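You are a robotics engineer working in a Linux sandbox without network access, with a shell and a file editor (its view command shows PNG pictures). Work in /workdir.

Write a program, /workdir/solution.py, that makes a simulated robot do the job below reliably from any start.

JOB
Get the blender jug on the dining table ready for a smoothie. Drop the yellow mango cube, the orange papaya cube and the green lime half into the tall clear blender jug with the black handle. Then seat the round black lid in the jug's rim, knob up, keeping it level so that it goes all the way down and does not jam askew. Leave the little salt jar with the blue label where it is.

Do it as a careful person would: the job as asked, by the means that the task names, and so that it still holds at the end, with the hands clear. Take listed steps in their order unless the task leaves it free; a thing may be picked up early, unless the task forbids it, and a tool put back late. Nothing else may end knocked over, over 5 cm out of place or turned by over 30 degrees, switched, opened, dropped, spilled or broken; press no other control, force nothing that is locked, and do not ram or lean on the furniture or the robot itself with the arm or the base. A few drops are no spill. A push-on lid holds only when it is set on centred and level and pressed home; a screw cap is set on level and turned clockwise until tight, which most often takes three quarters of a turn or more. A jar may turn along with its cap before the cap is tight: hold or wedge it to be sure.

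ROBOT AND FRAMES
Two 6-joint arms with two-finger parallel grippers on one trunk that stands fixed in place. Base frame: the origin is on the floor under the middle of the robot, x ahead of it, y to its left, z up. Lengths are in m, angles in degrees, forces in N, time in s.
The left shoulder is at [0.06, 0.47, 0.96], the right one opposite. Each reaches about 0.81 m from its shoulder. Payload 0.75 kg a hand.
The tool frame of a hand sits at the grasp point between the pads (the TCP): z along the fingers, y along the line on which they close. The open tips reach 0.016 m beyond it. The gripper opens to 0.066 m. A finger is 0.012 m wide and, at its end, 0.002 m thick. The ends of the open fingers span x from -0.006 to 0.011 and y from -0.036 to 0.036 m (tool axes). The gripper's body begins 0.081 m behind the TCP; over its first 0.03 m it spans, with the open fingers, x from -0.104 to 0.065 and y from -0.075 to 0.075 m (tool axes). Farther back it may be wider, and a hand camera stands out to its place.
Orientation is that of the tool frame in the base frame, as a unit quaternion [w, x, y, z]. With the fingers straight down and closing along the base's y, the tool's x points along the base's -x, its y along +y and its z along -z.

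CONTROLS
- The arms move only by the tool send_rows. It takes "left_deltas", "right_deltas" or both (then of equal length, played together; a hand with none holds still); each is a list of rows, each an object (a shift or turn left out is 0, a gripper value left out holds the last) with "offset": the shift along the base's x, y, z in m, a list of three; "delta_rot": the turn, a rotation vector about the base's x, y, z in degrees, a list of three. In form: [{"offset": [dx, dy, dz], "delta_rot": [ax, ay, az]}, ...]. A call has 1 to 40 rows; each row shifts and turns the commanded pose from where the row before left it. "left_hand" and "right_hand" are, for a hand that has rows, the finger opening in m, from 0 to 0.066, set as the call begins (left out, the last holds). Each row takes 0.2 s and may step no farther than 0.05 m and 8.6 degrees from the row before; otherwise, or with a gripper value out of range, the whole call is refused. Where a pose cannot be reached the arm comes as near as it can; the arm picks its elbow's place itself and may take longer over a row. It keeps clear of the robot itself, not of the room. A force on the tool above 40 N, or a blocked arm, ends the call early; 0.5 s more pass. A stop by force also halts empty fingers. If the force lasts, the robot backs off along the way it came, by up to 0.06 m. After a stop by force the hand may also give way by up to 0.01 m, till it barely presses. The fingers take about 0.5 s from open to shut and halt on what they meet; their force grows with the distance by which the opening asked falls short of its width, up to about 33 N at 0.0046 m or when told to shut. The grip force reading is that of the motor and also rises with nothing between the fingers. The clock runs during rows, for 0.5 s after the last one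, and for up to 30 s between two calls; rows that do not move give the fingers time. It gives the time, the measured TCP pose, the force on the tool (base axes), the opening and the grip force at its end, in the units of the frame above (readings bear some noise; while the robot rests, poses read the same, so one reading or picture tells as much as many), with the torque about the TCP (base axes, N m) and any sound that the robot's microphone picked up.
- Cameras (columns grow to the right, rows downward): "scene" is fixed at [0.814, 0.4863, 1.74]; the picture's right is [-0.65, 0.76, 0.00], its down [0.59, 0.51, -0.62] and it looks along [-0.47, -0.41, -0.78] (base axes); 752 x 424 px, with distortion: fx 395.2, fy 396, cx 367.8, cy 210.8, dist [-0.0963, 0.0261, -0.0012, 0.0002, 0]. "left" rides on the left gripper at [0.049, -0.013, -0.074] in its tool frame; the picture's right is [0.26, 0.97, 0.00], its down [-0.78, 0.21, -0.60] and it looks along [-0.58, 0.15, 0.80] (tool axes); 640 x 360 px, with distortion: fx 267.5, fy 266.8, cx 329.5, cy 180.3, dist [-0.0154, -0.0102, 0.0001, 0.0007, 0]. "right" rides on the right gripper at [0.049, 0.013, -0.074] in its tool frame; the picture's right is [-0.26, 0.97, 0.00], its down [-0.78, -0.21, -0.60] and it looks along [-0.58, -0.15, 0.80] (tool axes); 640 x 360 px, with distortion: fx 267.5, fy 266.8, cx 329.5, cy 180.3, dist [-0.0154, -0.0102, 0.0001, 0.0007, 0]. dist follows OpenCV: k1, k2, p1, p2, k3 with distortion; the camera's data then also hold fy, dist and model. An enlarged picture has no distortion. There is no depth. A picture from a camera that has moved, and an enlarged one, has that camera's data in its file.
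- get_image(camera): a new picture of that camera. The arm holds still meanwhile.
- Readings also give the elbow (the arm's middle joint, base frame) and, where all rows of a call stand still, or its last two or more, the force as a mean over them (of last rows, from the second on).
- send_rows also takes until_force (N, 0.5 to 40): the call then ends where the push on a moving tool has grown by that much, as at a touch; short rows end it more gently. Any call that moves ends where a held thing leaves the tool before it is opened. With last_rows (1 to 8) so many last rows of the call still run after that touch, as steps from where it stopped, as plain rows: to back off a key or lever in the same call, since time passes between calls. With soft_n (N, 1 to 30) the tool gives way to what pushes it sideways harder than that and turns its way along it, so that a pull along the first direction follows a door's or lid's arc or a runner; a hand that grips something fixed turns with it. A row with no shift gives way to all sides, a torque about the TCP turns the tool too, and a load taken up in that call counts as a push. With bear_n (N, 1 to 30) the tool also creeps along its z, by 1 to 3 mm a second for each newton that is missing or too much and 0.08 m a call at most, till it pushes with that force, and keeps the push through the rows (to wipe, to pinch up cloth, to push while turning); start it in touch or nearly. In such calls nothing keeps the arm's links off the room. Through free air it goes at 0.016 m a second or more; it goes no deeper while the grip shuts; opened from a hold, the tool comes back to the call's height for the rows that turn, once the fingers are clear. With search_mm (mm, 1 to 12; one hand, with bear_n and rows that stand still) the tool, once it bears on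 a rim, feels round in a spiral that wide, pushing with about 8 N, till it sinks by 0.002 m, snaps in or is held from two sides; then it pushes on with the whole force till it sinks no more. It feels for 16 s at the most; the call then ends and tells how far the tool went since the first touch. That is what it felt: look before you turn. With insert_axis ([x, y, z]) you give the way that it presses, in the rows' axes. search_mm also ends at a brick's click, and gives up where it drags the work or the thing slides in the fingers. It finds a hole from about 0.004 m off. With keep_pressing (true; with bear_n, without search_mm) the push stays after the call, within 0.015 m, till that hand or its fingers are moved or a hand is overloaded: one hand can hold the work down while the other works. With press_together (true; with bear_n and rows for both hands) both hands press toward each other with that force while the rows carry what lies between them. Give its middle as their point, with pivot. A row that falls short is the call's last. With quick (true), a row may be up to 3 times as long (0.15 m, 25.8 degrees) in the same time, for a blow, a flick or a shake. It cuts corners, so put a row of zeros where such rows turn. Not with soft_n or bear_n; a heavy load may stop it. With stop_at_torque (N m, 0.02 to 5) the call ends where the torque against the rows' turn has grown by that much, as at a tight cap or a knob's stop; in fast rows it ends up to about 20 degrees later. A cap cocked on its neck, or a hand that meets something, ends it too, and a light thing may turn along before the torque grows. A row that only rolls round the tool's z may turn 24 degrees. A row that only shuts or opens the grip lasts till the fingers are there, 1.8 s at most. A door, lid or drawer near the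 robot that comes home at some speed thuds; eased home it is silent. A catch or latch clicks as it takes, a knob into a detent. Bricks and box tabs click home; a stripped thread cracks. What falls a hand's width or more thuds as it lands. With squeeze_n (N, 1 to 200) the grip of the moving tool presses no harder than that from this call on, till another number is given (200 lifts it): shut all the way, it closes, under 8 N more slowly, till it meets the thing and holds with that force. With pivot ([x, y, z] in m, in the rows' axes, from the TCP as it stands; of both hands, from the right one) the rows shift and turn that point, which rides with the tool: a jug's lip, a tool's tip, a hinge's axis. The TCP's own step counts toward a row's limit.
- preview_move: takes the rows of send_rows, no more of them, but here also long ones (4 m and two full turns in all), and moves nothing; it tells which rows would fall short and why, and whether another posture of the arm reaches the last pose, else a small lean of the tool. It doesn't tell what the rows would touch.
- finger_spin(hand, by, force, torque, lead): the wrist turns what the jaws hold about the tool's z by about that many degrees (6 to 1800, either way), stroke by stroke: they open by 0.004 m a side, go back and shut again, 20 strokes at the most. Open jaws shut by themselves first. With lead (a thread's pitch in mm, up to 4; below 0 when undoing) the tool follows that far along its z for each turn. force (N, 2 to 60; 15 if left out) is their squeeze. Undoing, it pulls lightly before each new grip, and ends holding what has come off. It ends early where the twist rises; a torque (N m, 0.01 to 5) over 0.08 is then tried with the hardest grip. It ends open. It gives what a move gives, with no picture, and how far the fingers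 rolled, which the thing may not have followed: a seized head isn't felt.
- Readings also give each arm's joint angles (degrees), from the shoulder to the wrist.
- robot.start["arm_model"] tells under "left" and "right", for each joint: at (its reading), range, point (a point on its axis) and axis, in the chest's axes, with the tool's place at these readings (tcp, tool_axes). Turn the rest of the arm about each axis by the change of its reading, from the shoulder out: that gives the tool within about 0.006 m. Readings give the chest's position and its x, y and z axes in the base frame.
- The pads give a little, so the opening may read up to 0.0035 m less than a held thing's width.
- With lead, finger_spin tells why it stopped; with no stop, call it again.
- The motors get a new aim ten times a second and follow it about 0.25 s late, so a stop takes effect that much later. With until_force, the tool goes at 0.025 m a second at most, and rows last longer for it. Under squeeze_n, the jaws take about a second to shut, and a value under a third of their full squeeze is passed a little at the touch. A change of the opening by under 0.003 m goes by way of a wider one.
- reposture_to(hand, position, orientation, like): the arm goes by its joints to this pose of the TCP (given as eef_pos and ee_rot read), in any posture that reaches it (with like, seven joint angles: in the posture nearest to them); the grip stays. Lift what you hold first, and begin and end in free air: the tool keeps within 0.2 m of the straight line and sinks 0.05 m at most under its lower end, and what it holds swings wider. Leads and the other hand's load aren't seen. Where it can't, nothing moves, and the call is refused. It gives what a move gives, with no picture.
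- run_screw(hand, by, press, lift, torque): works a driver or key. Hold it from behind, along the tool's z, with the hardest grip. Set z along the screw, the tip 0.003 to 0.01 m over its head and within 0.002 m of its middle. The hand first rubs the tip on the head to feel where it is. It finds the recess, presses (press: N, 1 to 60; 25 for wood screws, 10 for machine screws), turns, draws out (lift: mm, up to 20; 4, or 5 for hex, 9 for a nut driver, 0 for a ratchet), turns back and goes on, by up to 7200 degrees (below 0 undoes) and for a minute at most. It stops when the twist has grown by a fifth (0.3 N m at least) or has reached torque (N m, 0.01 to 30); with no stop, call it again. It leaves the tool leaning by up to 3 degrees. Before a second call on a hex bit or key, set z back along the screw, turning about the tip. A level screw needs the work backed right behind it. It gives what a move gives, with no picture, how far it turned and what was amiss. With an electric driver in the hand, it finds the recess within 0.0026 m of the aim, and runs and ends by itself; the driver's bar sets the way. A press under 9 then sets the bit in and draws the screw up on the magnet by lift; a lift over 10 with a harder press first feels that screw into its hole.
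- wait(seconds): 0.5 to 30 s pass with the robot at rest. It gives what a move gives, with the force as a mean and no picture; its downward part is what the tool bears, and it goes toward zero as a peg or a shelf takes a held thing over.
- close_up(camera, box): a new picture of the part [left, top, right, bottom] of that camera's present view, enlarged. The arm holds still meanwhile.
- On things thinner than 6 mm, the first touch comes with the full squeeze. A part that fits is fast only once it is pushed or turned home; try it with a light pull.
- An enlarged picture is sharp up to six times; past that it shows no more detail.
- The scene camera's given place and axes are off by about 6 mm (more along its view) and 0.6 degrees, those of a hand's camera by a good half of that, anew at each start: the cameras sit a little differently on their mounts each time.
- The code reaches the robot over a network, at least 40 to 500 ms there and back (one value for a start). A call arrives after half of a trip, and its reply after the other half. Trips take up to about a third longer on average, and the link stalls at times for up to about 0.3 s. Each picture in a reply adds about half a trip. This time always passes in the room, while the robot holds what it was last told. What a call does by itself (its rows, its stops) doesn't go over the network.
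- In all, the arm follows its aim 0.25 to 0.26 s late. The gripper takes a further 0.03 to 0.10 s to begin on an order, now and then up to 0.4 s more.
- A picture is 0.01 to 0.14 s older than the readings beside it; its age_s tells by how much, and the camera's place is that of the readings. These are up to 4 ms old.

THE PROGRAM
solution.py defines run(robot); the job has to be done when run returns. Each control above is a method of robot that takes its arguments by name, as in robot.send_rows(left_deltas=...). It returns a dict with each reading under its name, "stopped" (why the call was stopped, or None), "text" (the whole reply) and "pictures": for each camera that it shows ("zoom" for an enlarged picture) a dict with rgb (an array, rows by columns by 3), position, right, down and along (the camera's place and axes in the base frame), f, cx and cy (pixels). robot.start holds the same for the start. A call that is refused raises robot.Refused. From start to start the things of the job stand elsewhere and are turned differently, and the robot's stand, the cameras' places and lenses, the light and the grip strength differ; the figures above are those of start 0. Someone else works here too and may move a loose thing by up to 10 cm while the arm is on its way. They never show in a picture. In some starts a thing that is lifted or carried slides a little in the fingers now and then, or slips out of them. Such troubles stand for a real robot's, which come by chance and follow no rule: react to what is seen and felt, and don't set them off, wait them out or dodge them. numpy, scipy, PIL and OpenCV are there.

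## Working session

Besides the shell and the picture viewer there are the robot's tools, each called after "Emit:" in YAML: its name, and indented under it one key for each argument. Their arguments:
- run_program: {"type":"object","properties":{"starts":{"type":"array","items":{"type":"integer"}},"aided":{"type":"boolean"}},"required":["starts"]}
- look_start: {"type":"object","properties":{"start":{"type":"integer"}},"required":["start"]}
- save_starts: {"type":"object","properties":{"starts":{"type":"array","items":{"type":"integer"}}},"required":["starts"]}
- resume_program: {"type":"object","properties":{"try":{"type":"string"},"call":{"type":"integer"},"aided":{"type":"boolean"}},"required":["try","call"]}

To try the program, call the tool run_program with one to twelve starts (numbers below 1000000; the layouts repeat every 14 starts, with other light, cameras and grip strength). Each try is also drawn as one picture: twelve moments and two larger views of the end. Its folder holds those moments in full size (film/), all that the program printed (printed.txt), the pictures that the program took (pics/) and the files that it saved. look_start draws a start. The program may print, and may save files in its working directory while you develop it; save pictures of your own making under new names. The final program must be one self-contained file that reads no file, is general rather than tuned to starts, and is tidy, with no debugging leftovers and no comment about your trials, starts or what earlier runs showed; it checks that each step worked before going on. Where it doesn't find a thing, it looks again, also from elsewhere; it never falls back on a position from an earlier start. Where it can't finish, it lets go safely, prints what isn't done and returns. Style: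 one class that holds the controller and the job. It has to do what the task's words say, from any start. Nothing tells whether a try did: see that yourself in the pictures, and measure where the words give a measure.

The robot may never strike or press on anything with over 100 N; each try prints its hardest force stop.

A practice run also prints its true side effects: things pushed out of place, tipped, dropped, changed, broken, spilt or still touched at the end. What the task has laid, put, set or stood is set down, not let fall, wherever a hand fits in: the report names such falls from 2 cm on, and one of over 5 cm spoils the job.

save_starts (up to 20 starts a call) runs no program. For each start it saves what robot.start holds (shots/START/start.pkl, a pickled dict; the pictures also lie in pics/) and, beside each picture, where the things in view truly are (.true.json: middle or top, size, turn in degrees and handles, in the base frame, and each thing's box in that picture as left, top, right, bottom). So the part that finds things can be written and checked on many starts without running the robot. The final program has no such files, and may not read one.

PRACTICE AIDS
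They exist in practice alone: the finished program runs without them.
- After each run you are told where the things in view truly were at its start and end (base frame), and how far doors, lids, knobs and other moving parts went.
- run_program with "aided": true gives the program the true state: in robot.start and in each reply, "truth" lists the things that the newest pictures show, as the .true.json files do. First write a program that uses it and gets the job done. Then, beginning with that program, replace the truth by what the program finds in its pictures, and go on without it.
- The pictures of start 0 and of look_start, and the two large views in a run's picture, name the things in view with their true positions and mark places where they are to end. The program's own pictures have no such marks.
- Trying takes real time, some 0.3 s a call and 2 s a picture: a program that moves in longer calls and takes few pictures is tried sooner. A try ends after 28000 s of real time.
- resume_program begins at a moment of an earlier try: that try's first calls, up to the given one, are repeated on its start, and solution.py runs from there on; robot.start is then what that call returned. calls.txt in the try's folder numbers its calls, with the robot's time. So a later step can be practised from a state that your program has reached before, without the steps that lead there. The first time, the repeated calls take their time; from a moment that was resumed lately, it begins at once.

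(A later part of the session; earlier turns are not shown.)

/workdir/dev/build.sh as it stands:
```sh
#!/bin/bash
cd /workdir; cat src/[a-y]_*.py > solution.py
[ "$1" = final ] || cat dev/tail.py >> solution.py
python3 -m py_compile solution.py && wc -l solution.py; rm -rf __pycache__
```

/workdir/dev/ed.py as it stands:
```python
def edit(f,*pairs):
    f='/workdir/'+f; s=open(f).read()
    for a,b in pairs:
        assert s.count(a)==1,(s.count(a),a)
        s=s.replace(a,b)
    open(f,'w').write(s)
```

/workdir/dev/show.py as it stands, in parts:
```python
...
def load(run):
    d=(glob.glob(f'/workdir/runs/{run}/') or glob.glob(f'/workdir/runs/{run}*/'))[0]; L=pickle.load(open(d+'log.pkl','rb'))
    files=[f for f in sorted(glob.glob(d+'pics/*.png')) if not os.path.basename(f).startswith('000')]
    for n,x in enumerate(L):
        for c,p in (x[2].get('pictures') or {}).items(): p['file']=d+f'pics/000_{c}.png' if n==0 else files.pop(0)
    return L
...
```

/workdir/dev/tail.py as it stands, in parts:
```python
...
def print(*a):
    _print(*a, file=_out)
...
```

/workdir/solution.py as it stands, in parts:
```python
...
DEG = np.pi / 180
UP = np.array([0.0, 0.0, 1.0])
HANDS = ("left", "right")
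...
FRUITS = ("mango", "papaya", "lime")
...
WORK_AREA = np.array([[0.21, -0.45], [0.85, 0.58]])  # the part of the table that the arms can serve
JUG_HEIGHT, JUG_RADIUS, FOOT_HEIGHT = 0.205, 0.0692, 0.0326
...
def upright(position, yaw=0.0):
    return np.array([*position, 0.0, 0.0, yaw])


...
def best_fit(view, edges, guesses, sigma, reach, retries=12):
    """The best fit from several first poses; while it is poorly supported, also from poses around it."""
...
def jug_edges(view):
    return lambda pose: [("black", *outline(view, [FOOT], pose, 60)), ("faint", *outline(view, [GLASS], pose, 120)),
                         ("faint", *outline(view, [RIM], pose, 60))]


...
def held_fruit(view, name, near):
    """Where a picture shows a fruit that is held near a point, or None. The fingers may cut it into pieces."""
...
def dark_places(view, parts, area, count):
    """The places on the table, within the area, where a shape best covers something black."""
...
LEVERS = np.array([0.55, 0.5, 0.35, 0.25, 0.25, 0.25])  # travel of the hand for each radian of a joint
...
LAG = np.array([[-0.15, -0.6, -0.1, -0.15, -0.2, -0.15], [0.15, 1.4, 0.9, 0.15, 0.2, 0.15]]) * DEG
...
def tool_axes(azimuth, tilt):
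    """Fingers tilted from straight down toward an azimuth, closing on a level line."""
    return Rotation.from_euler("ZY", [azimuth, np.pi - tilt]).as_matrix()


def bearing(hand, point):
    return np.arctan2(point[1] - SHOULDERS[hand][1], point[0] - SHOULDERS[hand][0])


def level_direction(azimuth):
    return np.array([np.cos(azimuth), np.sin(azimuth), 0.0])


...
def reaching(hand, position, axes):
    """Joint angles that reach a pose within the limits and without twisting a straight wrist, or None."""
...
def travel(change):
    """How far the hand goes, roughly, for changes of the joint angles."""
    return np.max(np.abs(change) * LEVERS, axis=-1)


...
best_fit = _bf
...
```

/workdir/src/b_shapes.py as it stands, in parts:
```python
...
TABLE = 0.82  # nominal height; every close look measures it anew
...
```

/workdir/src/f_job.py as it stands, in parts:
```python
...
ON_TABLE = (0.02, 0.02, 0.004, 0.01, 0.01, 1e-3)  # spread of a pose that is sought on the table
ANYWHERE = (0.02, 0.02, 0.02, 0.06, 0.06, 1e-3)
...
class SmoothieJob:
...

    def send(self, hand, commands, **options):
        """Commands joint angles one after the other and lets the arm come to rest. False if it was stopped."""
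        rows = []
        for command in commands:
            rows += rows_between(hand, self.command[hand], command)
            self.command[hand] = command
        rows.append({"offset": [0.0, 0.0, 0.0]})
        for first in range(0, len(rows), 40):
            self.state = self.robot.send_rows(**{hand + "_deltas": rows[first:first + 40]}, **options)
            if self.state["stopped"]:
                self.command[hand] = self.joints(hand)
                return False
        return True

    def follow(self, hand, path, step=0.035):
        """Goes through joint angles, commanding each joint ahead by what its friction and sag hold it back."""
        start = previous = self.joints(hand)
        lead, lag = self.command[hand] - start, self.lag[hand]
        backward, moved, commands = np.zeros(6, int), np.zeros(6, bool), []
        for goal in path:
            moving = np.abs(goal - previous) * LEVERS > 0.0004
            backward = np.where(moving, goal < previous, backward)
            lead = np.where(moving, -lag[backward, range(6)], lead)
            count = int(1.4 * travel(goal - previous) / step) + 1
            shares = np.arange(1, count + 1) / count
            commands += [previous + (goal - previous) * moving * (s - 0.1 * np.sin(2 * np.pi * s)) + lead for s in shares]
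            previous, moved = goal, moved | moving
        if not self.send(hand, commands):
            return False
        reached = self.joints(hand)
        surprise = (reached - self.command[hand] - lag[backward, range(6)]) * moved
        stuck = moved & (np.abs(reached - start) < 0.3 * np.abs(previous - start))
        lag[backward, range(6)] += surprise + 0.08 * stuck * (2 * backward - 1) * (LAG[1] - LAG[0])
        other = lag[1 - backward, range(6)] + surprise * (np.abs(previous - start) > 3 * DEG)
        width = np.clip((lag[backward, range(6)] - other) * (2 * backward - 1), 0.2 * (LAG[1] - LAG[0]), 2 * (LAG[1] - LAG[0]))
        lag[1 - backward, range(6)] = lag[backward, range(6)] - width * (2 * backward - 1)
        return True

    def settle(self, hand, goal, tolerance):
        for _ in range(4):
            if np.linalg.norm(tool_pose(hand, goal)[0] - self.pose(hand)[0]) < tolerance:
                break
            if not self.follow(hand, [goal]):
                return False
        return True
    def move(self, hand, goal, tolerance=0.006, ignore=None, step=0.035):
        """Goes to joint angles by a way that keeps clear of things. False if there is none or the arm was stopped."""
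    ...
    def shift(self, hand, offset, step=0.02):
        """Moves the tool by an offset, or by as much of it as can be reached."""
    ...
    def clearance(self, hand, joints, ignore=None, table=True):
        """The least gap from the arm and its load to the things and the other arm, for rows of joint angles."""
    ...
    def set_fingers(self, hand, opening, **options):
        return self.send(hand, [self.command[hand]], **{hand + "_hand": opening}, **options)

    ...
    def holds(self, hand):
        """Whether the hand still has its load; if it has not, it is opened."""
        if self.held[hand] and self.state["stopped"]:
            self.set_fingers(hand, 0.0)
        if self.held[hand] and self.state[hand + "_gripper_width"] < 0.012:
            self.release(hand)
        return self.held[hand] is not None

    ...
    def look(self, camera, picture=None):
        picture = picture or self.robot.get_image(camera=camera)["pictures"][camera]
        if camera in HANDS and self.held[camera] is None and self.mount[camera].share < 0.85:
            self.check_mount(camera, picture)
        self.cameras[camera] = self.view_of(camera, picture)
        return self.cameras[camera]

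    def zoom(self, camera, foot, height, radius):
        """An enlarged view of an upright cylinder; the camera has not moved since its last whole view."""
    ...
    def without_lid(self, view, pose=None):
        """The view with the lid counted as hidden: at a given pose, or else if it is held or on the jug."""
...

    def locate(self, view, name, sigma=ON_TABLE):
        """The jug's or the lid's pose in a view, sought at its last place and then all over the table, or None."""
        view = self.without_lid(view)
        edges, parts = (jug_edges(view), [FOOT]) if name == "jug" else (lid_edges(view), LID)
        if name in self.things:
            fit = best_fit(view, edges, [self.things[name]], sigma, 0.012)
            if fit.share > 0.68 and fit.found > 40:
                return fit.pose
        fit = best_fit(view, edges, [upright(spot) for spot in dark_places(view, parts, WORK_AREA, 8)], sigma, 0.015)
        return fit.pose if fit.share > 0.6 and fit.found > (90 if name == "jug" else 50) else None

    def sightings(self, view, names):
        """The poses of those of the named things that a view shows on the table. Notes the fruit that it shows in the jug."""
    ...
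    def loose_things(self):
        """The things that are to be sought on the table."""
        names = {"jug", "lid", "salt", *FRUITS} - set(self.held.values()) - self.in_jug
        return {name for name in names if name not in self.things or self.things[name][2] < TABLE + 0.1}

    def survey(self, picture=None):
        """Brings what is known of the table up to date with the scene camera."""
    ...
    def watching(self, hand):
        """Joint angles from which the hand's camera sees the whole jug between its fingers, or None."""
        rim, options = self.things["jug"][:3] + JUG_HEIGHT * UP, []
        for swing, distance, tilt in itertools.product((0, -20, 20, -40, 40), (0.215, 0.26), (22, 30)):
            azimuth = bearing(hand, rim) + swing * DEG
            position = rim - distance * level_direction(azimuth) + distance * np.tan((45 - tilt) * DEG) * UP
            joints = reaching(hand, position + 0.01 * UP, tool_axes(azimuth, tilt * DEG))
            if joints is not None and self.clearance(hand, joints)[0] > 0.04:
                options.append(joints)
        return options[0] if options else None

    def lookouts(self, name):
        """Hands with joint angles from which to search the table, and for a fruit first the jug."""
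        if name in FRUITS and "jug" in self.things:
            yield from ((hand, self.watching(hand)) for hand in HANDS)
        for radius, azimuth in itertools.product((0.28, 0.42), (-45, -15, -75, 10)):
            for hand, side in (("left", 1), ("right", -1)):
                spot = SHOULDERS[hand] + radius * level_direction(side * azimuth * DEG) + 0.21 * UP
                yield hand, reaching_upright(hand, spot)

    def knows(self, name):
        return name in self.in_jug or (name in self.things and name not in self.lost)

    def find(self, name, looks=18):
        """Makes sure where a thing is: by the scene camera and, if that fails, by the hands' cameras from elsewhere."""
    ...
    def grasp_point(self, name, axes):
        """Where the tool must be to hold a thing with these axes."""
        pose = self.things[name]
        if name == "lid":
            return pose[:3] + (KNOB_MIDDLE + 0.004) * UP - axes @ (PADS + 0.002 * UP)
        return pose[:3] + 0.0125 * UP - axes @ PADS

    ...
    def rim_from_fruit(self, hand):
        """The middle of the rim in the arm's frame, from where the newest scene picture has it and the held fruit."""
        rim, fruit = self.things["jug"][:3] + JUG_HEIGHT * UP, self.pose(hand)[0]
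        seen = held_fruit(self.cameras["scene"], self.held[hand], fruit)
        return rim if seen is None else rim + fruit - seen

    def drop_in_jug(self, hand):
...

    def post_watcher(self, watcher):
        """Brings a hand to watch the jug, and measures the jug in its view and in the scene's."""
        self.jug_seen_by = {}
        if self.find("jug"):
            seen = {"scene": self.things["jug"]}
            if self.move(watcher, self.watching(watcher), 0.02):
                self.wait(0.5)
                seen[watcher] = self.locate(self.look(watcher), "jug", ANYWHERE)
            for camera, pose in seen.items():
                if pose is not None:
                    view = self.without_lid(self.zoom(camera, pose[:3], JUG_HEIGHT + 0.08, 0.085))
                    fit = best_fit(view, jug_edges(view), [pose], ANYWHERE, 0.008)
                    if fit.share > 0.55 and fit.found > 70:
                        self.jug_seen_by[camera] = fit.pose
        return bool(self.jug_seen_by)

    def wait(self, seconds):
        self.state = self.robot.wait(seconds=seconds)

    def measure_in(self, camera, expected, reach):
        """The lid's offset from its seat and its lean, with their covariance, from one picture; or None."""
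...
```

View /workdir/pics/a.png

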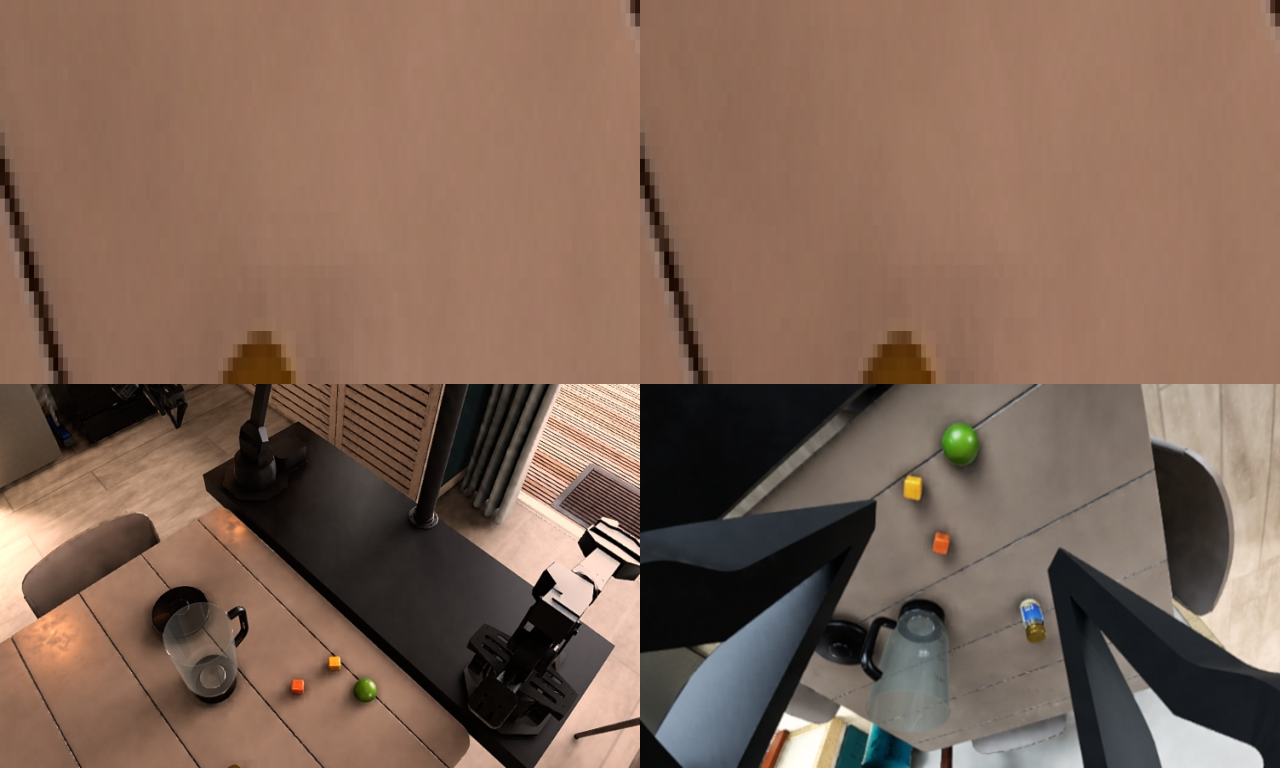

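```bash
cd /workdir; for d in runs/016_* runs/017_*; do f=$d/trace.txt; [ -f $f ] || f=$d/printed.txt; grep -B1 DROP $f | grep -v '^--' | paste - - | sed -E 's/^\[ *([0-9]+) t *[0-9.]+\] rim_from_fruit//; s/\.\. call [0-9]+ heard [a-z]+//; s/jug moved.*//' | sed "s|^|$(basename $d)|" ; done | cut -c1-170 | grep -E "lime|r (1[3-9]|[2-9][0-9])"
```

```text
016_start10 correction (-3.7 0.5 -0.0) tool-rim (-0.8 -1.9 20.8) TRUE (-11.8 4.8 15.0)	    DROP lime z 1.04 r 13 tilt 28 
016_start11 correction (-4.8 6.9 -0.0) tool-rim (-1.0 -0.6 18.7) TRUE (-11.5 7.3 12.0)	    DROP lime z 1.037 r 14 tilt 20 
016_start13 correction (17.3 8.5 -0.0) tool-rim (1.8 -1.2 15.9) TRUE (-1.3 6.1 19.0)	    DROP lime z 1.044 r 6 tilt 36 
016_start2 correction (0.0 0.0 -0.0) tool-rim (-1.6 -2.0 23.3) TRUE (-2.6 -12.9 19.0)	    DROP lime z 1.044 r 13 tilt 21 
016_start3 correction (-11.9 8.5 -0.0) tool-rim (2.4 3.7 22.5) TRUE (-6.9 11.7 14.0)	    DROP lime z 1.039 r 14 tilt 43 
016_start4 correction (-8.5 -2.1 -0.0) tool-rim (-0.7 0.8 20.2) TRUE (-11.8 5.2 8.0)	    DROP mango z 1.033 r 13 tilt 27 
016_start4 correction (-6.7 -1.7 -0.0) tool-rim (-2.3 -1.2 22.7) TRUE (-14.3 5.3 17.0)	    DROP lime z 1.042 r 15 tilt 21 
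016_start5 correction (0.0 0.0 -0.0) tool-rim (-0.8 1.4 18.1) TRUE (6.7 14.1 7.0)	    DROP papaya z 1.032 r 16 tilt 20 
016_start5 correction (-22.9 -2.9 -0.0) tool-rim (-0.2 -1.6 21.2) TRUE (-24.3 0.1 12.0)	    DROP lime z 1.037 r 24 tilt 20 
016_start8 correction (-5.8 6.9 -0.0) tool-rim (-2.5 0.1 20.3) TRUE (-10.7 7.4 11.0)	    DROP mango z 1.036 r 13 tilt 20 
016_start8 correction (-8.9 3.0 -0.0) tool-rim (-3.7 -0.5 15.9) TRUE (-15.7 7.4 8.0)	    DROP lime z 1.033 r 17 tilt 19 
017_start19 correction (-20.0 12.4 -0.0) tool-rim (-3.3 -0.0 21.0) TRUE (-18.3 12.1 10.0)	    DROP mango z 1.035 r 22 tilt 30 
017_start19 correction (-21.6 9.6 -0.0) tool-rim (2.1 -4.0 21.9) TRUE (-15.3 11.1 9.0)	    DROP papaya z 1.034 r 19 tilt 4 
017_start19 correction (-14.6 9.0 0.0) tool-rim (-3.0 5.0 20.4) TRUE (-25.3 15.1 10.0)	    DROP lime z 1.035 r 29 tilt 31 
017_start2 correction (0.0 0.0 -0.0) tool-rim (-1.0 -1.5 19.5) TRUE (-2.6 -12.9 9.0)	    DROP mango z 1.034 r 13 tilt 30 
017_start2 correction (0.0 0.0 -0.0) tool-rim (-1.4 -2.2 19.2) TRUE (-1.6 -13.9 12.0)	    DROP papaya z 1.037 r 14 tilt 16 
017_start2 correction (0.0 0.0 -0.0) tool-rim (-1.3 0.5 18.8) TRUE (-2.6 -10.9 12.0)	    DROP lime z 1.037 r 11 tilt 30 
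017_start24 correction (-1.2 7.0 0.0) tool-rim (0.8 0.8 20.4) TRUE (-11.8 5.8 17.0)	    DROP lime z 1.042 r 13 tilt 35 
017_start27 correction (0.0 0.0 -0.0) tool-rim (1.0 1.8 20.3) TRUE (9.7 10.1 23.0)	    DROP mango z 1.048 r 14 tilt 45 
017_start27 correction (0.0 0.0 -0.0) tool-rim (-0.6 -1.0 20.7) TRUE (-15.3 5.1 24.0)	    DROP papaya z 1.049 r 16 tilt 8 
017_start27 correction (0.0 0.0 -0.0) tool-rim (-1.4 -0.0 22.5) TRUE (-17.3 4.1 28.0)	    DROP lime z 1.053 r 18 tilt 41 
017_start33 correction (-20.8 3.4 0.0) tool-rim (-1.7 -0.2 21.6) TRUE (-16.3 4.1 9.0)	    DROP mango z 1.034 r 17 tilt 32 
017_start33 correction (-18.9 6.3 0.0) tool-rim (-4.2 0.8 19.3) TRUE (-22.3 5.1 5.0)	    DROP papaya z 1.03 r 23 tilt 4 
017_start33 correction (-27.9 4.4 -0.0) tool-rim (1.1 0.1 21.0) TRUE (-27.3 8.1 9.0)	    DROP lime z 1.034 r 28 tilt 30 
017_start48 correction (-1.3 2.2 -0.0) tool-rim (0.6 4.3 17.9) TRUE (-3.3 6.7 18.0)	    DROP lime z 1.043 r 7 tilt 48 
017_start53 correction (-14.0 11.6 -0.0) tool-rim (-1.9 -1.7 20.0) TRUE (-14.5 8.3 10.0)	    DROP papaya z 1.035 r 17 tilt 13 
017_start53 correction (-21.9 9.9 -0.0) tool-rim (0.5 -1.0 21.1) TRUE (-22.5 5.3 12.0)	    DROP lime z 1.037 r 23 tilt 32 
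017_start55 correction (2.1 -0.6 -0.0) tool-rim (3.7 -1.3 19.1) TRUE (-6.3 3.1 23.0)	    DROP lime z 1.048 r 7 tilt 42 
017_start6 correction (-3.5 2.2 -0.0) tool-rim (1.2 0.1 20.6) TRUE (-10.3 -4.3 21.0)	    DROP lime z 1.046 r 11 tilt 48 
017_start63 correction (-8.2 2.9 0.0) tool-rim (1.8 -0.1 39.9) TRUE (-3.5 6.1 42.0)	    DROP lime z 1.067 r 7 tilt 68 
017_start76 correction (-3.0 11.9 -0.0) tool-rim (2.7 3.2 18.3) TRUE (-6.3 10.7 20.0)	    DROP lime z 1.045 r 12 tilt 48 
017_start77 correction (6.1 -3.4 -0.0) tool-rim (-0.7 -1.7 40.2) TRUE (-2.5 1.1 41.0)	    DROP lime z 1.066 r 3 tilt 68 
```

```bash
cd /workdir/dev; cat > t22.py <<'E'
import glob,re,os,numpy as np
np.set_printoptions(precision=1,suppress=True,linewidth=200)
rows=[]
for d in sorted(glob.glob('/workdir/runs/01[2-7]_*')):
    f=d+'/trace.txt' if os.path.exists(d+'/trace.txt') else d+'/printed.txt'
    ls=open(f).read().split('\n')
    for a,b in zip(ls,ls[1:]):
        if 'DROP' in b and 'rim_from_fruit' in a:
            v=[np.array(x.split(),float) for x in re.findall(r'\(([-\d. ]+)\)',a)]
            rows.append((os.path.basename(d),b.split()[6],v[2][:2],(v[2]-v[1]-v[0])[:2],v[0][:2]))
W=np.array([r[2] for r in rows]); N=np.array([r[3] for r in rows]); C=np.array([r[4] for r in rows])
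for k in (0,.3,.5,.7,1):
    e=np.linalg.norm(N+k*C,axis=1); print(k,len(e),'rms',np.sqrt((e**2).mean()).round(1),'top',np.sort(e)[-8:])
for r in rows:
    if np.linalg.norm(r[3])>15: print(r)
E
python3 t22.py
```

```text
0 59 rms 8.8 top [13.1 14.7 15.2 15.9 16.4 18.2 20.4 21.1]
0.3 59 rms 8.5 top [12.4 12.7 13.1 14.2 14.7 15.3 15.9 16.4]
0.5 59 rms 9.0 top [12.1 12.2 13.  14.7 15.6 15.9 16.  16.4]
0.7 59 rms 10.0 top [14.7 15.9 16.4 16.4 16.8 17.4 19.4 21.1]
1 59 rms 12.2 top [16.4 18.6 19.3 23.  23.8 24.2 24.5 29.5]
('016_start13', 'papaya', array([-1.3,  2.1]), array([-21.1,   0.6]), array([23.5,  5.9]))
('016_start13', 'lime', array([-1.3,  6.1]), array([-20.4,  -1.2]), array([17.3,  8.5]))
('016_start4', 'papaya', array([-5.3,  5.3]), array([-2.7, 15. ]), array([-3.7, -8.3]))
('017_start27', 'papaya', array([-15.3,   5.1]), array([-14.7,   6.1]), array([0., 0.]))
('017_start27', 'lime', array([-17.3,   4.1]), array([-15.9,   4.1]), array([0., 0.]))
('017_start55', 'papaya', array([2.7, 1.1]), array([-17.4,   5.4]), array([18.5, -6.2]))
```

```bash
cd /workdir/dev; cat > e30.py <<'E'
from ed import edit
edit('src/f_job.py',
('''        """The middle of the rim in the arm's frame, from where the newest scene picture has it and the held fruit."""
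        rim, fruit = self.things["jug"][:3] + JUG_HEIGHT * UP, self.pose(hand)[0]
        seen = held_fruit(self.cameras["scene"], self.held[hand], fruit)
        return rim if seen is None else rim + fruit - seen
''','''        """The middle of the rim in the arm's frame, corrected by where the newest scene picture has the held fruit.

        The fingers hide a part of the fruit, so the picture is trusted only as much as the arm's readings.
        """
        rim, fruit = self.things["jug"][:3] + JUG_HEIGHT * UP, self.pose(hand)[0]
        seen = held_fruit(self.cameras["scene"], self.held[hand], fruit)
        return rim if seen is None else rim + (fruit - seen) / 2
'''),
('''        if self.held[hand] and self.state["stopped"]:
            self.set_fingers(hand, 0.0)
''','''        if self.held[hand] and (self.state["stopped"] or self.state[hand + "_finger_force"] < 2):
            self.set_fingers(hand, 0.0)
            self.wait(1.5)
'''),
('''    def wait(self, seconds):
        self.state = self.robot.wait(seconds=seconds)

''',''),
('''    def send(self, hand, commands, **options):''','''    def wait(self, seconds):
        self.state = self.robot.wait(seconds=seconds)

    def send(self, hand, commands, **options):'''),
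('''        names = {"jug", "lid", "salt", *FRUITS} - set(self.held.values()) - self.in_jug
''','''        names = {"jug", "lid", "salt", *FRUITS} - set(self.held.values()) - self.in_jug
        if "mango" in self.held.values():  # held in the air, it can pass for the salt jar's cap
            names.remove("salt")
'''),
('''        """Joint angles from which the hand's camera sees the whole jug between its fingers, or None."""
        rim, options = self.things["jug"][:3] + JUG_HEIGHT * UP, []
        for swing, distance, tilt in itertools.product((0, -20, 20, -40, 40), (0.215, 0.26), (22, 30)):
            azimuth = bearing(hand, rim) + swing * DEG
            position = rim - distance * level_direction(azimuth) + distance * np.tan((45 - tilt) * DEG) * UP
            joints = reaching(hand, position + 0.01 * UP, tool_axes(azimuth, tilt * DEG))
            if joints is not None and self.clearance(hand, joints)[0] > 0.04:
                options.append(joints)
        return options[0] if options else None
''','''        """Joint angles from which the hand's camera sees the whole jug between its fingers, from several sides."""
        rim = self.things["jug"][:3] + JUG_HEIGHT * UP
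        for azimuth in bearing(hand, rim) + np.array([0, -20, 20, -40, 40]) * DEG:
            for distance, tilt in itertools.product((0.215, 0.26), (22 * DEG, 30 * DEG)):
                position = rim - distance * level_direction(azimuth) + distance * np.tan(45 * DEG - tilt) * UP
                joints = reaching(hand, position + 0.01 * UP, tool_axes(azimuth, tilt))
                if joints is not None and self.clearance(hand, joints)[0] > 0.04:
                    yield joints
                    break
'''),
('''((hand, self.watching(hand)) for hand in HANDS)''','''((hand, next(self.watching(hand), None)) for hand in HANDS)'''),
('''    def post_watcher(self, watcher):
        """Brings a hand to watch the jug, and measures the jug in its view and in the scene's."""
        self.jug_seen_by = {}
        if self.find("jug"):
            seen = {"scene": self.things["jug"]}
            if self.move(watcher, self.watching(watcher), 0.02):
                self.wait(0.5)
                seen[watcher] = self.locate(self.look(watcher), "jug", ANYWHERE)
            for camera, pose in seen.items():
                if pose is not None:
                    view = self.without_lid(self.zoom(camera, pose[:3], JUG_HEIGHT + 0.08, 0.085))
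                    fit = best_fit(view, jug_edges(view), [pose], ANYWHERE, 0.008)
                    if fit.share > 0.55 and fit.found > 70:
                        self.jug_seen_by[camera] = fit.pose
        return bool(self.jug_seen_by)
''','''    def measure_jug(self, camera):
        """Notes the jug's pose as one camera has it, from its newest whole view and then an enlarged one."""
        view = self.without_lid(self.cameras[camera])
        guesses = [self.things["jug"] + upright((x, y, 0)) for x, y in itertools.product((0, -0.016, 0.016), repeat=2)]
        rough = best_fit(view, jug_edges(view), guesses, ANYWHERE, 0.012, retries=30)
        view = self.without_lid(self.zoom(camera, rough.pose[:3], JUG_HEIGHT + 0.08, 0.085))
        fit = best_fit(view, jug_edges(view), [rough.pose, self.things["jug"]], ANYWHERE, 0.008)
        if fit.share > 0.62 and fit.found > 70:
            self.jug_seen_by[camera] = fit.pose
        return camera in self.jug_seen_by

    def post_watcher(self, watcher):
        """Brings a hand to watch the jug, and measures the jug in its view and in the scene's."""
        self.jug_seen_by = {}
        if not self.find("jug"):
            return False
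        for joints in itertools.islice(self.watching(watcher), 2):
            if self.move(watcher, joints, 0.02):
                self.wait(0.5)
                self.look(watcher)
                if self.measure_jug(watcher):
                    break
        self.measure_jug("scene")
        return bool(self.jug_seen_by)
'''),
('''    def locate(self, view, name, sigma=ON_TABLE):''','''    def locate(self, view, name):'''),
('''[self.things[name]], sigma, 0.012)
            if fit.share > 0.68''','''[self.things[name]], ON_TABLE, 0.012)
            if fit.share > 0.68'''),
('''        fit = best_fit(view, edges, [upright(spot) for spot in dark_places(view, parts, WORK_AREA, 8)], sigma, 0.015)
''','''        guesses = [upright(spot) for spot in dark_places(view, parts, WORK_AREA, 8)]
        fit = best_fit(view, edges, guesses, ON_TABLE, 0.015)
'''),
('''        """Goes through joint angles, commanding each joint ahead by what its friction and sag hold it back."""
        start = previous = self.joints(hand)
        lead, lag = self.command[hand] - start, self.lag[hand]
        backward, moved, commands = np.zeros(6, int), np.zeros(6, bool), []
        for goal in path:
            moving = np.abs(goal - previous) * LEVERS > 0.0004
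            backward = np.where(moving, goal < previous, backward)
            lead = np.where(moving, -lag[backward, range(6)], lead)
            count = int(1.4 * travel(goal - previous) / step) + 1
            shares = np.arange(1, count + 1) / count
            commands += [previous + (goal - previous) * moving * (s - 0.1 * np.sin(2 * np.pi * s)) + lead for s in shares]
            previous, moved = goal, moved | moving
        if not self.send(hand, commands):
            return False
        reached = self.joints(hand)
        surprise = (reached - self.command[hand] - lag[backward, range(6)]) * moved
        stuck = moved & (np.abs(reached - start) < 0.3 * np.abs(previous - start))
        lag[backward, range(6)] += surprise + 0.08 * stuck * (2 * backward - 1) * (LAG[1] - LAG[0])
        other = lag[1 - backward, range(6)] + surprise * (np.abs(previous - start) > 3 * DEG)
        width = np.clip((lag[backward, range(6)] - other) * (2 * backward - 1), 0.2 * (LAG[1] - LAG[0]), 2 * (LAG[1] - LAG[0]))
        lag[1 - backward, range(6)] = lag[backward, range(6)] - width * (2 * backward - 1)
        return True
''','''        """Goes through joint angles, commanding each joint ahead by what its friction and sag hold it back."""
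        start = previous = self.joints(hand)
        lead = self.command[hand] - start
        backward, moved, commands = np.zeros(6, int), np.zeros(6, bool), []
        for goal in path:
            moving = np.abs(goal - previous) * LEVERS > 0.0004
            backward = np.where(moving, goal < previous, backward)
            lead = np.where(moving, -self.lag[hand][backward, range(6)], lead)
            count = int(1.4 * travel(goal - previous) / step) + 1
            shares = np.arange(1, count + 1) / count
            eased = shares - 0.1 * np.sin(2 * np.pi * shares)
            commands += [previous + (goal - previous) * moving * share + lead for share in eased]
            previous, moved = goal, moved | moving
        if not self.send(hand, commands):
            return False
        self.learn_lag(hand, start, previous, backward, moved)
        return True

    def learn_lag(self, hand, start, goal, backward, moved):
        """Refines the lag of the joints that were moved, from where they have come to rest."""
        lag, reached, usual_gap = self.lag[hand], self.joints(hand), LAG[1] - LAG[0]
        this_way, other_way, sign = (backward, range(6)), (1 - backward, range(6)), 2 * backward - 1
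        surprise = (reached - self.command[hand] - lag[this_way]) * moved
        stuck = moved & (np.abs(reached - start) < 0.3 * np.abs(goal - start))
        lag[this_way] += surprise + 0.08 * stuck * sign * usual_gap
        lag[other_way] += surprise * (np.abs(goal - start) > 3 * DEG)  # a long move changes the sag, both ways
        gap = np.clip(sign * (lag[this_way] - lag[other_way]), 0.2 * usual_gap, 2 * usual_gap)
        lag[other_way] = lag[this_way] - sign * gap
'''),
)
E
python3 e30.py; ./build.sh final; awk 'length>120{print FILENAME": "FNR": "length": "$0}' ../src/*.py; python3 -m pyflakes ../solution.py 2>&1 | head; python3 - <<'E'
import re,collections
s=open('/workdir/solution.py').read()
c=collections.Counter(re.findall(r'[A-Za-z_]\w*',s))
names=set(re.findall(r'def (\w+)',s))|set(re.findall(r'\b[A-Z][A-Z_]{2,}\b',s))|set(re.findall(r'self\.(\w+) =',s))
print([n for n in names if c[n]<2])
E
```

```text
1327 solution.py
../src/e_arm.py: 117: 121:             return [{"offset": shift.tolist(), "delta_rot": rotation.tolist()} for shift, rotation in zip(shifts, turns)]
../src/f_job.py: 148: 124:                 cylinders += [(*(pose[:3] + 0.095 * level_direction(yaw))[:2], 0.025, TABLE + 0.187) for yaw in self.handle]
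../src/f_job.py: 283: 129:                 root = [corners[k] + (corners[k] - corners[tip]) * more for k, tip in ((0, 1), (4, 3)) for more in (0.3, 0.7, 1)]
../src/f_job.py: 341: 126:         """The poses of those of the named things that a view shows on the table. Notes the fruit that it shows in the jug."""
../src/f_job.py: 427: 122:                 found = self.sightings(self.look(hand), {other for other in self.loose_things() if not self.knows(other)})
../src/f_job.py: 524: 126:             miss = np.inf if seen is None else np.linalg.norm(self.grasp_point(name, axes) - standoff * axes[:, 2] - position)
python3.13: No module named pyflakes
['__init__', 'MORPH_OPEN', 'BORDER_REPLICATE', 'CC_STAT_AREA', 'INTER_LINEAR']
```

```bash
cd /workdir/dev; cat > e31.py <<'E'
from ed import edit
edit('src/e_arm.py',
('''            return [{"offset": shift.tolist(), "delta_rot": rotation.tolist()} for shift, rotation in zip(shifts, turns)]''',
'''            return [{"offset": shift, "delta_rot": angles} for shift, angles in zip(shifts.tolist(), turns.tolist())]'''))
edit('src/f_job.py',
('''                cylinders += [(*(pose[:3] + 0.095 * level_direction(yaw))[:2], 0.025, TABLE + 0.187) for yaw in self.handle]
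''','''                handles = [pose[:3] + 0.095 * level_direction(yaw) for yaw in self.handle]
                cylinders += [(x, y, 0.025, TABLE + 0.187) for x, y, _ in handles]
'''),
('''                root = [corners[k] + (corners[k] - corners[tip]) * more for k, tip in ((0, 1), (4, 3)) for more in (0.3, 0.7, 1)]
''','''                root = [corners[k] + (corners[k] - corners[tip]) * more
                        for k, tip in ((0, 1), (4, 3)) for more in (0.3, 0.7, 1)]
'''),
('''        """The poses of those of the named things that a view shows on the table. Notes the fruit that it shows in the jug."""''',
'''        """The poses of the named things that a view shows on the table. Notes the fruit that it shows in the jug."""'''),
('''                found = self.sightings(self.look(hand), {other for other in self.loose_things() if not self.knows(other)})
''','''                missing = {other for other in self.loose_things() if not self.knows(other)}
                found = self.sightings(self.look(hand), missing)
'''),
('''            miss = np.inf if seen is None else np.linalg.norm(self.grasp_point(name, axes) - standoff * axes[:, 2] - position)
''','''            wanted = self.grasp_point(name, axes) - standoff * axes[:, 2]
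            miss = np.inf if seen is None else np.linalg.norm(wanted - position)
'''),
)
E
python3 e31.py; ./build.sh; awk 'length>120{print FILENAME": "FNR}' ../src/*.py; cat > t23.py <<'E'
import glob,pickle,os,numpy as np
for d in sorted(glob.glob('/workdir/runs/0*')):
    if not os.path.exists(d+'/log.pkl'): continue
    L=pickle.load(open(d+'/log.pkl','rb')); T={}
    for n,(name,kw,r) in enumerate(L):
        for t in (r.get('truth') or []):
            c=np.array(t['centre']); k=t['name']
            if k in T and np.linalg.norm(c-T[k])>.012 and abs(c[2]-T[k][2])<.003 and (c[2]<.85 or 'jug' in k or 'salt' in k):
                h=[x[2] for x in L[:n+1] if 'left_eef_pos' in x[2]][-1]
                print(os.path.basename(d),n,k,T[k],c,'hand dist',[round(float(np.linalg.norm(T[k]-h[s+'_eef_pos'])),2) for s in ('left','right')])
            T[k]=c
E
python3 t23.py
```

```text
1424 solution.pyTraceback (most recent call last):
  File "/workdir/dev/t23.py", line 5, in <module>
    for n,(name,kw,r) in enumerate(L):
          ^^^^^^^^^^^
ValueError: not enough values to unpack (expected 3, got 2)
```

```bash
cd /workdir/dev; sed -i "s/T={}$/T={}\n    if len(L[0])!=3: continue/" t23.py; python3 t23.py
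```

```text
Traceback (most recent call last):
  File "/workdir/dev/t23.py", line 7, in <module>
    for t in (r.get('truth') or []):
              ^^^^^
AttributeError: 'NoneType' object has no attribute 'get'
```

```bash
cd /workdir/dev; sed -i "s/(r.get('truth') or \[\])/((r or {}).get('truth') or [])/; s/if 'left_eef_pos' in x\[2\]/if x[2] and 'left_eef_pos' in x[2]/" t23.py; python3 t23.py
```

```text
Traceback (most recent call last):
  File "/workdir/dev/t23.py", line 7, in <module>
    for t in ((r or {}).get('truth') or []):
              ^^^^^^^^^^^^^
AttributeError: 'tuple' object has no attribute 'get'
```

```bash
cd /workdir/dev; sed -i "s#runs/0\*#runs/01*#; s/if len(L\[0\])!=3/if not all(len(x)==3 and isinstance(x[2],dict) for x in L)/" t23.py; python3 t23.py
```

```text
011_start12 57 lime half [0.41  0.396 0.833] [0.377 0.355 0.833] hand dist [0.04, 0.93]
011_start13 23 blender jug [0.616 0.07  0.923] [0.557 0.08  0.923] hand dist [0.15, 0.67]
011_start5 85 blender lid [ 0.366 -0.21   0.839] [ 0.42  -0.222  0.839] hand dist [0.13, 0.42]
016_start6 48 papaya chunk [0.412 0.126 0.831] [0.402 0.116 0.831] hand dist [0.01, 0.69]
017_start19 55 lime half [0.319 0.434 0.833] [0.249 0.422 0.833] hand dist [0.05, 0.96]
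017_start2 53 lime half [0.376 0.42  0.833] [0.386 0.358 0.833] hand dist [0.04, 0.95]
017_start6 44 papaya chunk [0.412 0.126 0.831] [0.4   0.115 0.831] hand dist [0.01, 0.69]
017_start76 49 papaya chunk [0.412 0.126 0.831] [0.402 0.118 0.831] hand dist [0.01, 0.69]
```

```bash
cd /workdir/dev; cat > t24.py <<'E'
import pickle,numpy as np
for run,n,key in (('011_start13',23,'jug'),('011_start5',85,'lid'),('011_start12',57,'lime'),('017_start19',55,'lime'),('017_start2',53,'lime')):
    L=pickle.load(open(f'/workdir/runs/{run}/log.pkl','rb')); print(run)
    for k in range(n-2,n+2):
        name,kw,r=L[k]; print('  ',k,name,[a for a in kw],r.get('time'),r.get('left_eef_pos'),r.get('heard'),[(t['centre'],t['yaw'],t['tilt']) for t in r.get('truth') or [] if key in t['name'] or (key=='jug' and 'mango' in t['name'])])
E
python3 t24.py; ls ../runs/011_start13; ls ../runs | sed -n '1,200p' | tr '\n' ' '
```

```text
011_start13
   21 send_rows ['left_deltas'] 37.0 [0.5872, 0.0912, 1.072] None [([0.581, 0.091, 1.071], -128.0, 37), ([0.616, 0.07, 0.923], -39.0, 0)]
   22 get_image ['camera'] None None None [([0.581, 0.091, 1.071], -128.0, 37), ([0.616, 0.07, 0.923], -39.0, 0)]
   23 send_rows ['left_deltas', 'left_hand'] 39.1 [0.5868, 0.0907, 1.0669] thud [([0.547, 0.127, 0.861], -100.0, 91), ([0.557, 0.08, 0.923], -37.0, 0)]
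   24 send_rows ['left_deltas'] 44.9 [0.2972, 0.4737, 1.1722] None [([0.547, 0.127, 0.861], -101.0, 91), ([0.557, 0.08, 0.923], -37.0, 0)]
011_start5
   83 send_rows ['left_deltas'] 128.8 [0.294, 0.4743, 1.1692] None [([0.366, -0.21, 0.839], 15.0, 0)]
   84 get_image ['camera'] None None None [([0.366, -0.21, 0.839], 15.0, 0)]
   85 send_rows ['left_deltas'] 136.2 [0.3209, -0.1113, 0.9158] None [([0.42, -0.222, 0.839], 16.0, 0)]
   86 send_rows ['left_deltas'] 137.4 [0.3262, -0.1173, 0.9386] None [([0.427, -0.223, 0.839], 16.0, 0)]
011_start12
   55 get_image ['camera'] None None None [([0.41, 0.396, 0.833], -14.0, 0)]
   56 get_image ['camera'] None None None [([0.41, 0.396, 0.833], -14.0, 0)]
   57 send_rows ['left_deltas'] 95.5 [0.4109, 0.3946, 0.8774] None [([0.377, 0.355, 0.833], -14.0, 0)]
   58 get_image ['camera'] None None None [([0.374, 0.351, 0.833], -15.0, 0)]
017_start19
   53 get_image ['camera'] None None None [([0.319, 0.434, 0.833], -112.0, 0)]
   54 get_image ['camera'] None None None [([0.319, 0.434, 0.833], -112.0, 0)]
   55 send_rows ['left_deltas'] 85.3 [0.3228, 0.4199, 0.8757] None [([0.249, 0.422, 0.833], -112.0, 0)]
   56 get_image ['camera'] None None None [([0.249, 0.422, 0.833], -112.0, 0)]
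017_start2
   51 get_image ['camera'] None None None [([0.376, 0.42, 0.833], 57.0, 0)]
   52 get_image ['camera'] None None None [([0.376, 0.42, 0.833], 57.0, 0)]
   53 send_rows ['left_deltas'] 79.0 [0.3767, 0.4173, 0.874] None [([0.386, 0.358, 0.833], 57.0, 0)]
   54 get_image ['camera'] None None None [([0.386, 0.358, 0.833], 57.0, 0)]
calls.txt
film
film.png
log.pkl
pics
printed.txt
solution.py
002_start0 003_start7 004_start7 008_start1 008_start10 008_start13 008_start24 008_start27 008_start3 008_start35 008_start42 008_start43 008_start48 008_start6 008_start60 009_start0 010_start0 010_start7 011_start1 011_start10 011_start12 011_start13 011_start5 011_start9 012_start13 013_start13 014_start13 015_start13 016_start10 016_start11 016_start13 016_start2 016_start3 016_start4 016_start5 016_start6 016_start8 017_start19 017_start2 017_start24 017_start27 017_start33 017_start48 017_start53 017_start55 017_start6 017_start63 017_start76 017_start77 
```

```bash
cd /workdir/dev; for r in 012 013 014 015; do echo == $r; head -c 900 ../runs/${r}_start13/printed.txt; echo; tail -5 ../runs/${r}_start13/calls.txt | cut -c1-160; tail -32 ../runs/${r}_start13/solution.py | head -0; done; cat ../runs/015_start13/solution.py | tail -30 | cut -c1-200
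```

```text
== 012
start 37.4 None [('mango chunk', [0.581, 0.091, 1.071], -128.0, 37), ('blender jug', [0.616, 0.07, 0.923], -39.0, 0)]
pic None None [('mango chunk', [0.581, 0.091, 1.071], -128.0, 37), ('blender jug', [0.616, 0.07, 0.923], -39.0, 0)]
hold 39.6 None [('mango chunk', [0.581, 0.091, 1.07], -128.0, 37), ('blender jug', [0.616, 0.07, 0.923], -39.0, 0)]
hold 41.2 None [('mango chunk', [0.581, 0.091, 1.069], -128.0, 37), ('blender jug', [0.616, 0.07, 0.923], -39.0, 0)]
hold 42.7 None [('mango chunk', [0.581, 0.091, 1.069], -128.0, 37), ('blender jug', [0.616, 0.07, 0.923], -39.0, 0)]
hold 44.2 None [('mango chunk', [0.58, 0.091, 1.068], -128.0, 37), ('blender jug', [0.616, 0.07, 0.923], -39.0, 0)]
open 45.5 thud [('mango chunk', [0.586, 0.088, 0.866], -45.0, 91), ('blender jug', [0.617, 0.07, 0.923], -39.0, 0)]
after 47.0 None [('mango chunk', [0.567, 0.09, 0.86], -51.0, 78), ('blender jug', [0
28 45.5 s send_rows
29 47.0 s wait
30 48.4 s wait
31 49.8 s wait
32 51.2 s wait
== 013
open 39.1 thud [('mango chunk', [0.553, 0.08, 0.865], 74.0, 99), ('blender jug', [0.575, 0.078, 0.923], -40.0, 0)]
after 40.5 None [('mango chunk', [0.553, 0.08, 0.865], 74.0, 99), ('blender jug', [0.575, 0.078, 0.923], -40.0, 0)]

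20 35.1 s send_rows
21 37.0 s send_rows
22 37.4 s get_image
23 39.1 s send_rows
24 40.5 s wait
== 014
same 38.9 [0.5867, 0.0911, 1.071] None [([0.581, 0.091, 1.07], -128.0, 37), ([0.616, 0.07, 0.923], -39.0, 0)]
down 40.2 [0.5867, 0.0909, 1.0514] None [([0.581, 0.091, 1.051], -128.0, 36), ([0.616, 0.07, 0.923], -39.0, 0)]
down 41.6 [0.5868, 0.0905, 1.0388] None [([0.582, 0.09, 1.038], -128.0, 36), ([0.616, 0.07, 0.923], -39.0, 0)]
wait 43.5 [0.5867, 0.0905, 1.0383] None [([0.582, 0.09, 1.038], -128.0, 36), ([0.616, 0.07, 0.923], -39.0, 0)]
open 45.1 [0.5867, 0.0904, 1.0383] thud [([0.575, 0.109, 0.858], 134.0, 159), ([0.616, 0.07, 0.923], -39.0, 0)]
after 46.5 [0.5867, 0.0903, 1.0384] None [([0.575, 0.109, 0.858], 134.0, 159), ([0.616, 0.07, 0.923], -39.0, 0)]

24 40.2 s send_rows
25 41.6 s send_rows
26 43.5 s wait
27 45.1 s send_rows
28 46.5 s wait
== 015
open 38.9 0.066 thud [([0.562, 0.057, 0.861], -62.0, 105), ([0.575, 0.076, 0.923], -36.0, 0)]
pv None None None [([0.564, 0.056, 0.86], -70.0, 111), ([0.575, 0.076, 0.923], -36.0, 0)]
pv None None None [([0.564, 0.056, 0.86], -70.0, 111), ([0.575, 0.076, 0.923], -36.0, 0)]
pv None None None [([0.564, 0.056, 0.86], -70.0, 111), ([0.575, 0.076, 0.923], -36.0, 0)]
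after 41.7 0.066 None [([0.564, 0.056, 0.86], -70.0, 111), ([0.575, 0.076, 0.923], -36.0, 0)]

23 38.9 s send_rows
24 39.3 s preview_move
25 39.8 s preview_move
26 40.2 s preview_move
27 41.7 s wait
def show(tag, r):
    print(tag, r.get('time'), r.get('left_gripper_width'), r.get('heard'), [(t['centre'], t['yaw'], t['tilt']) for t in r.get('truth') or [] if t['name'] in ('blender jug', 'mango chunk')])
def run(robot):
    show('open', robot.send_rows(left_deltas=[{'offset': [0, 0, 0.0002]}], left_hand=0.066))
    for k in range(3): show('pv', robot.preview_move(left_deltas=[{'offset': [0, 0, 0.0002]}]))
    show('after', robot.wait(seconds=0.5))
```

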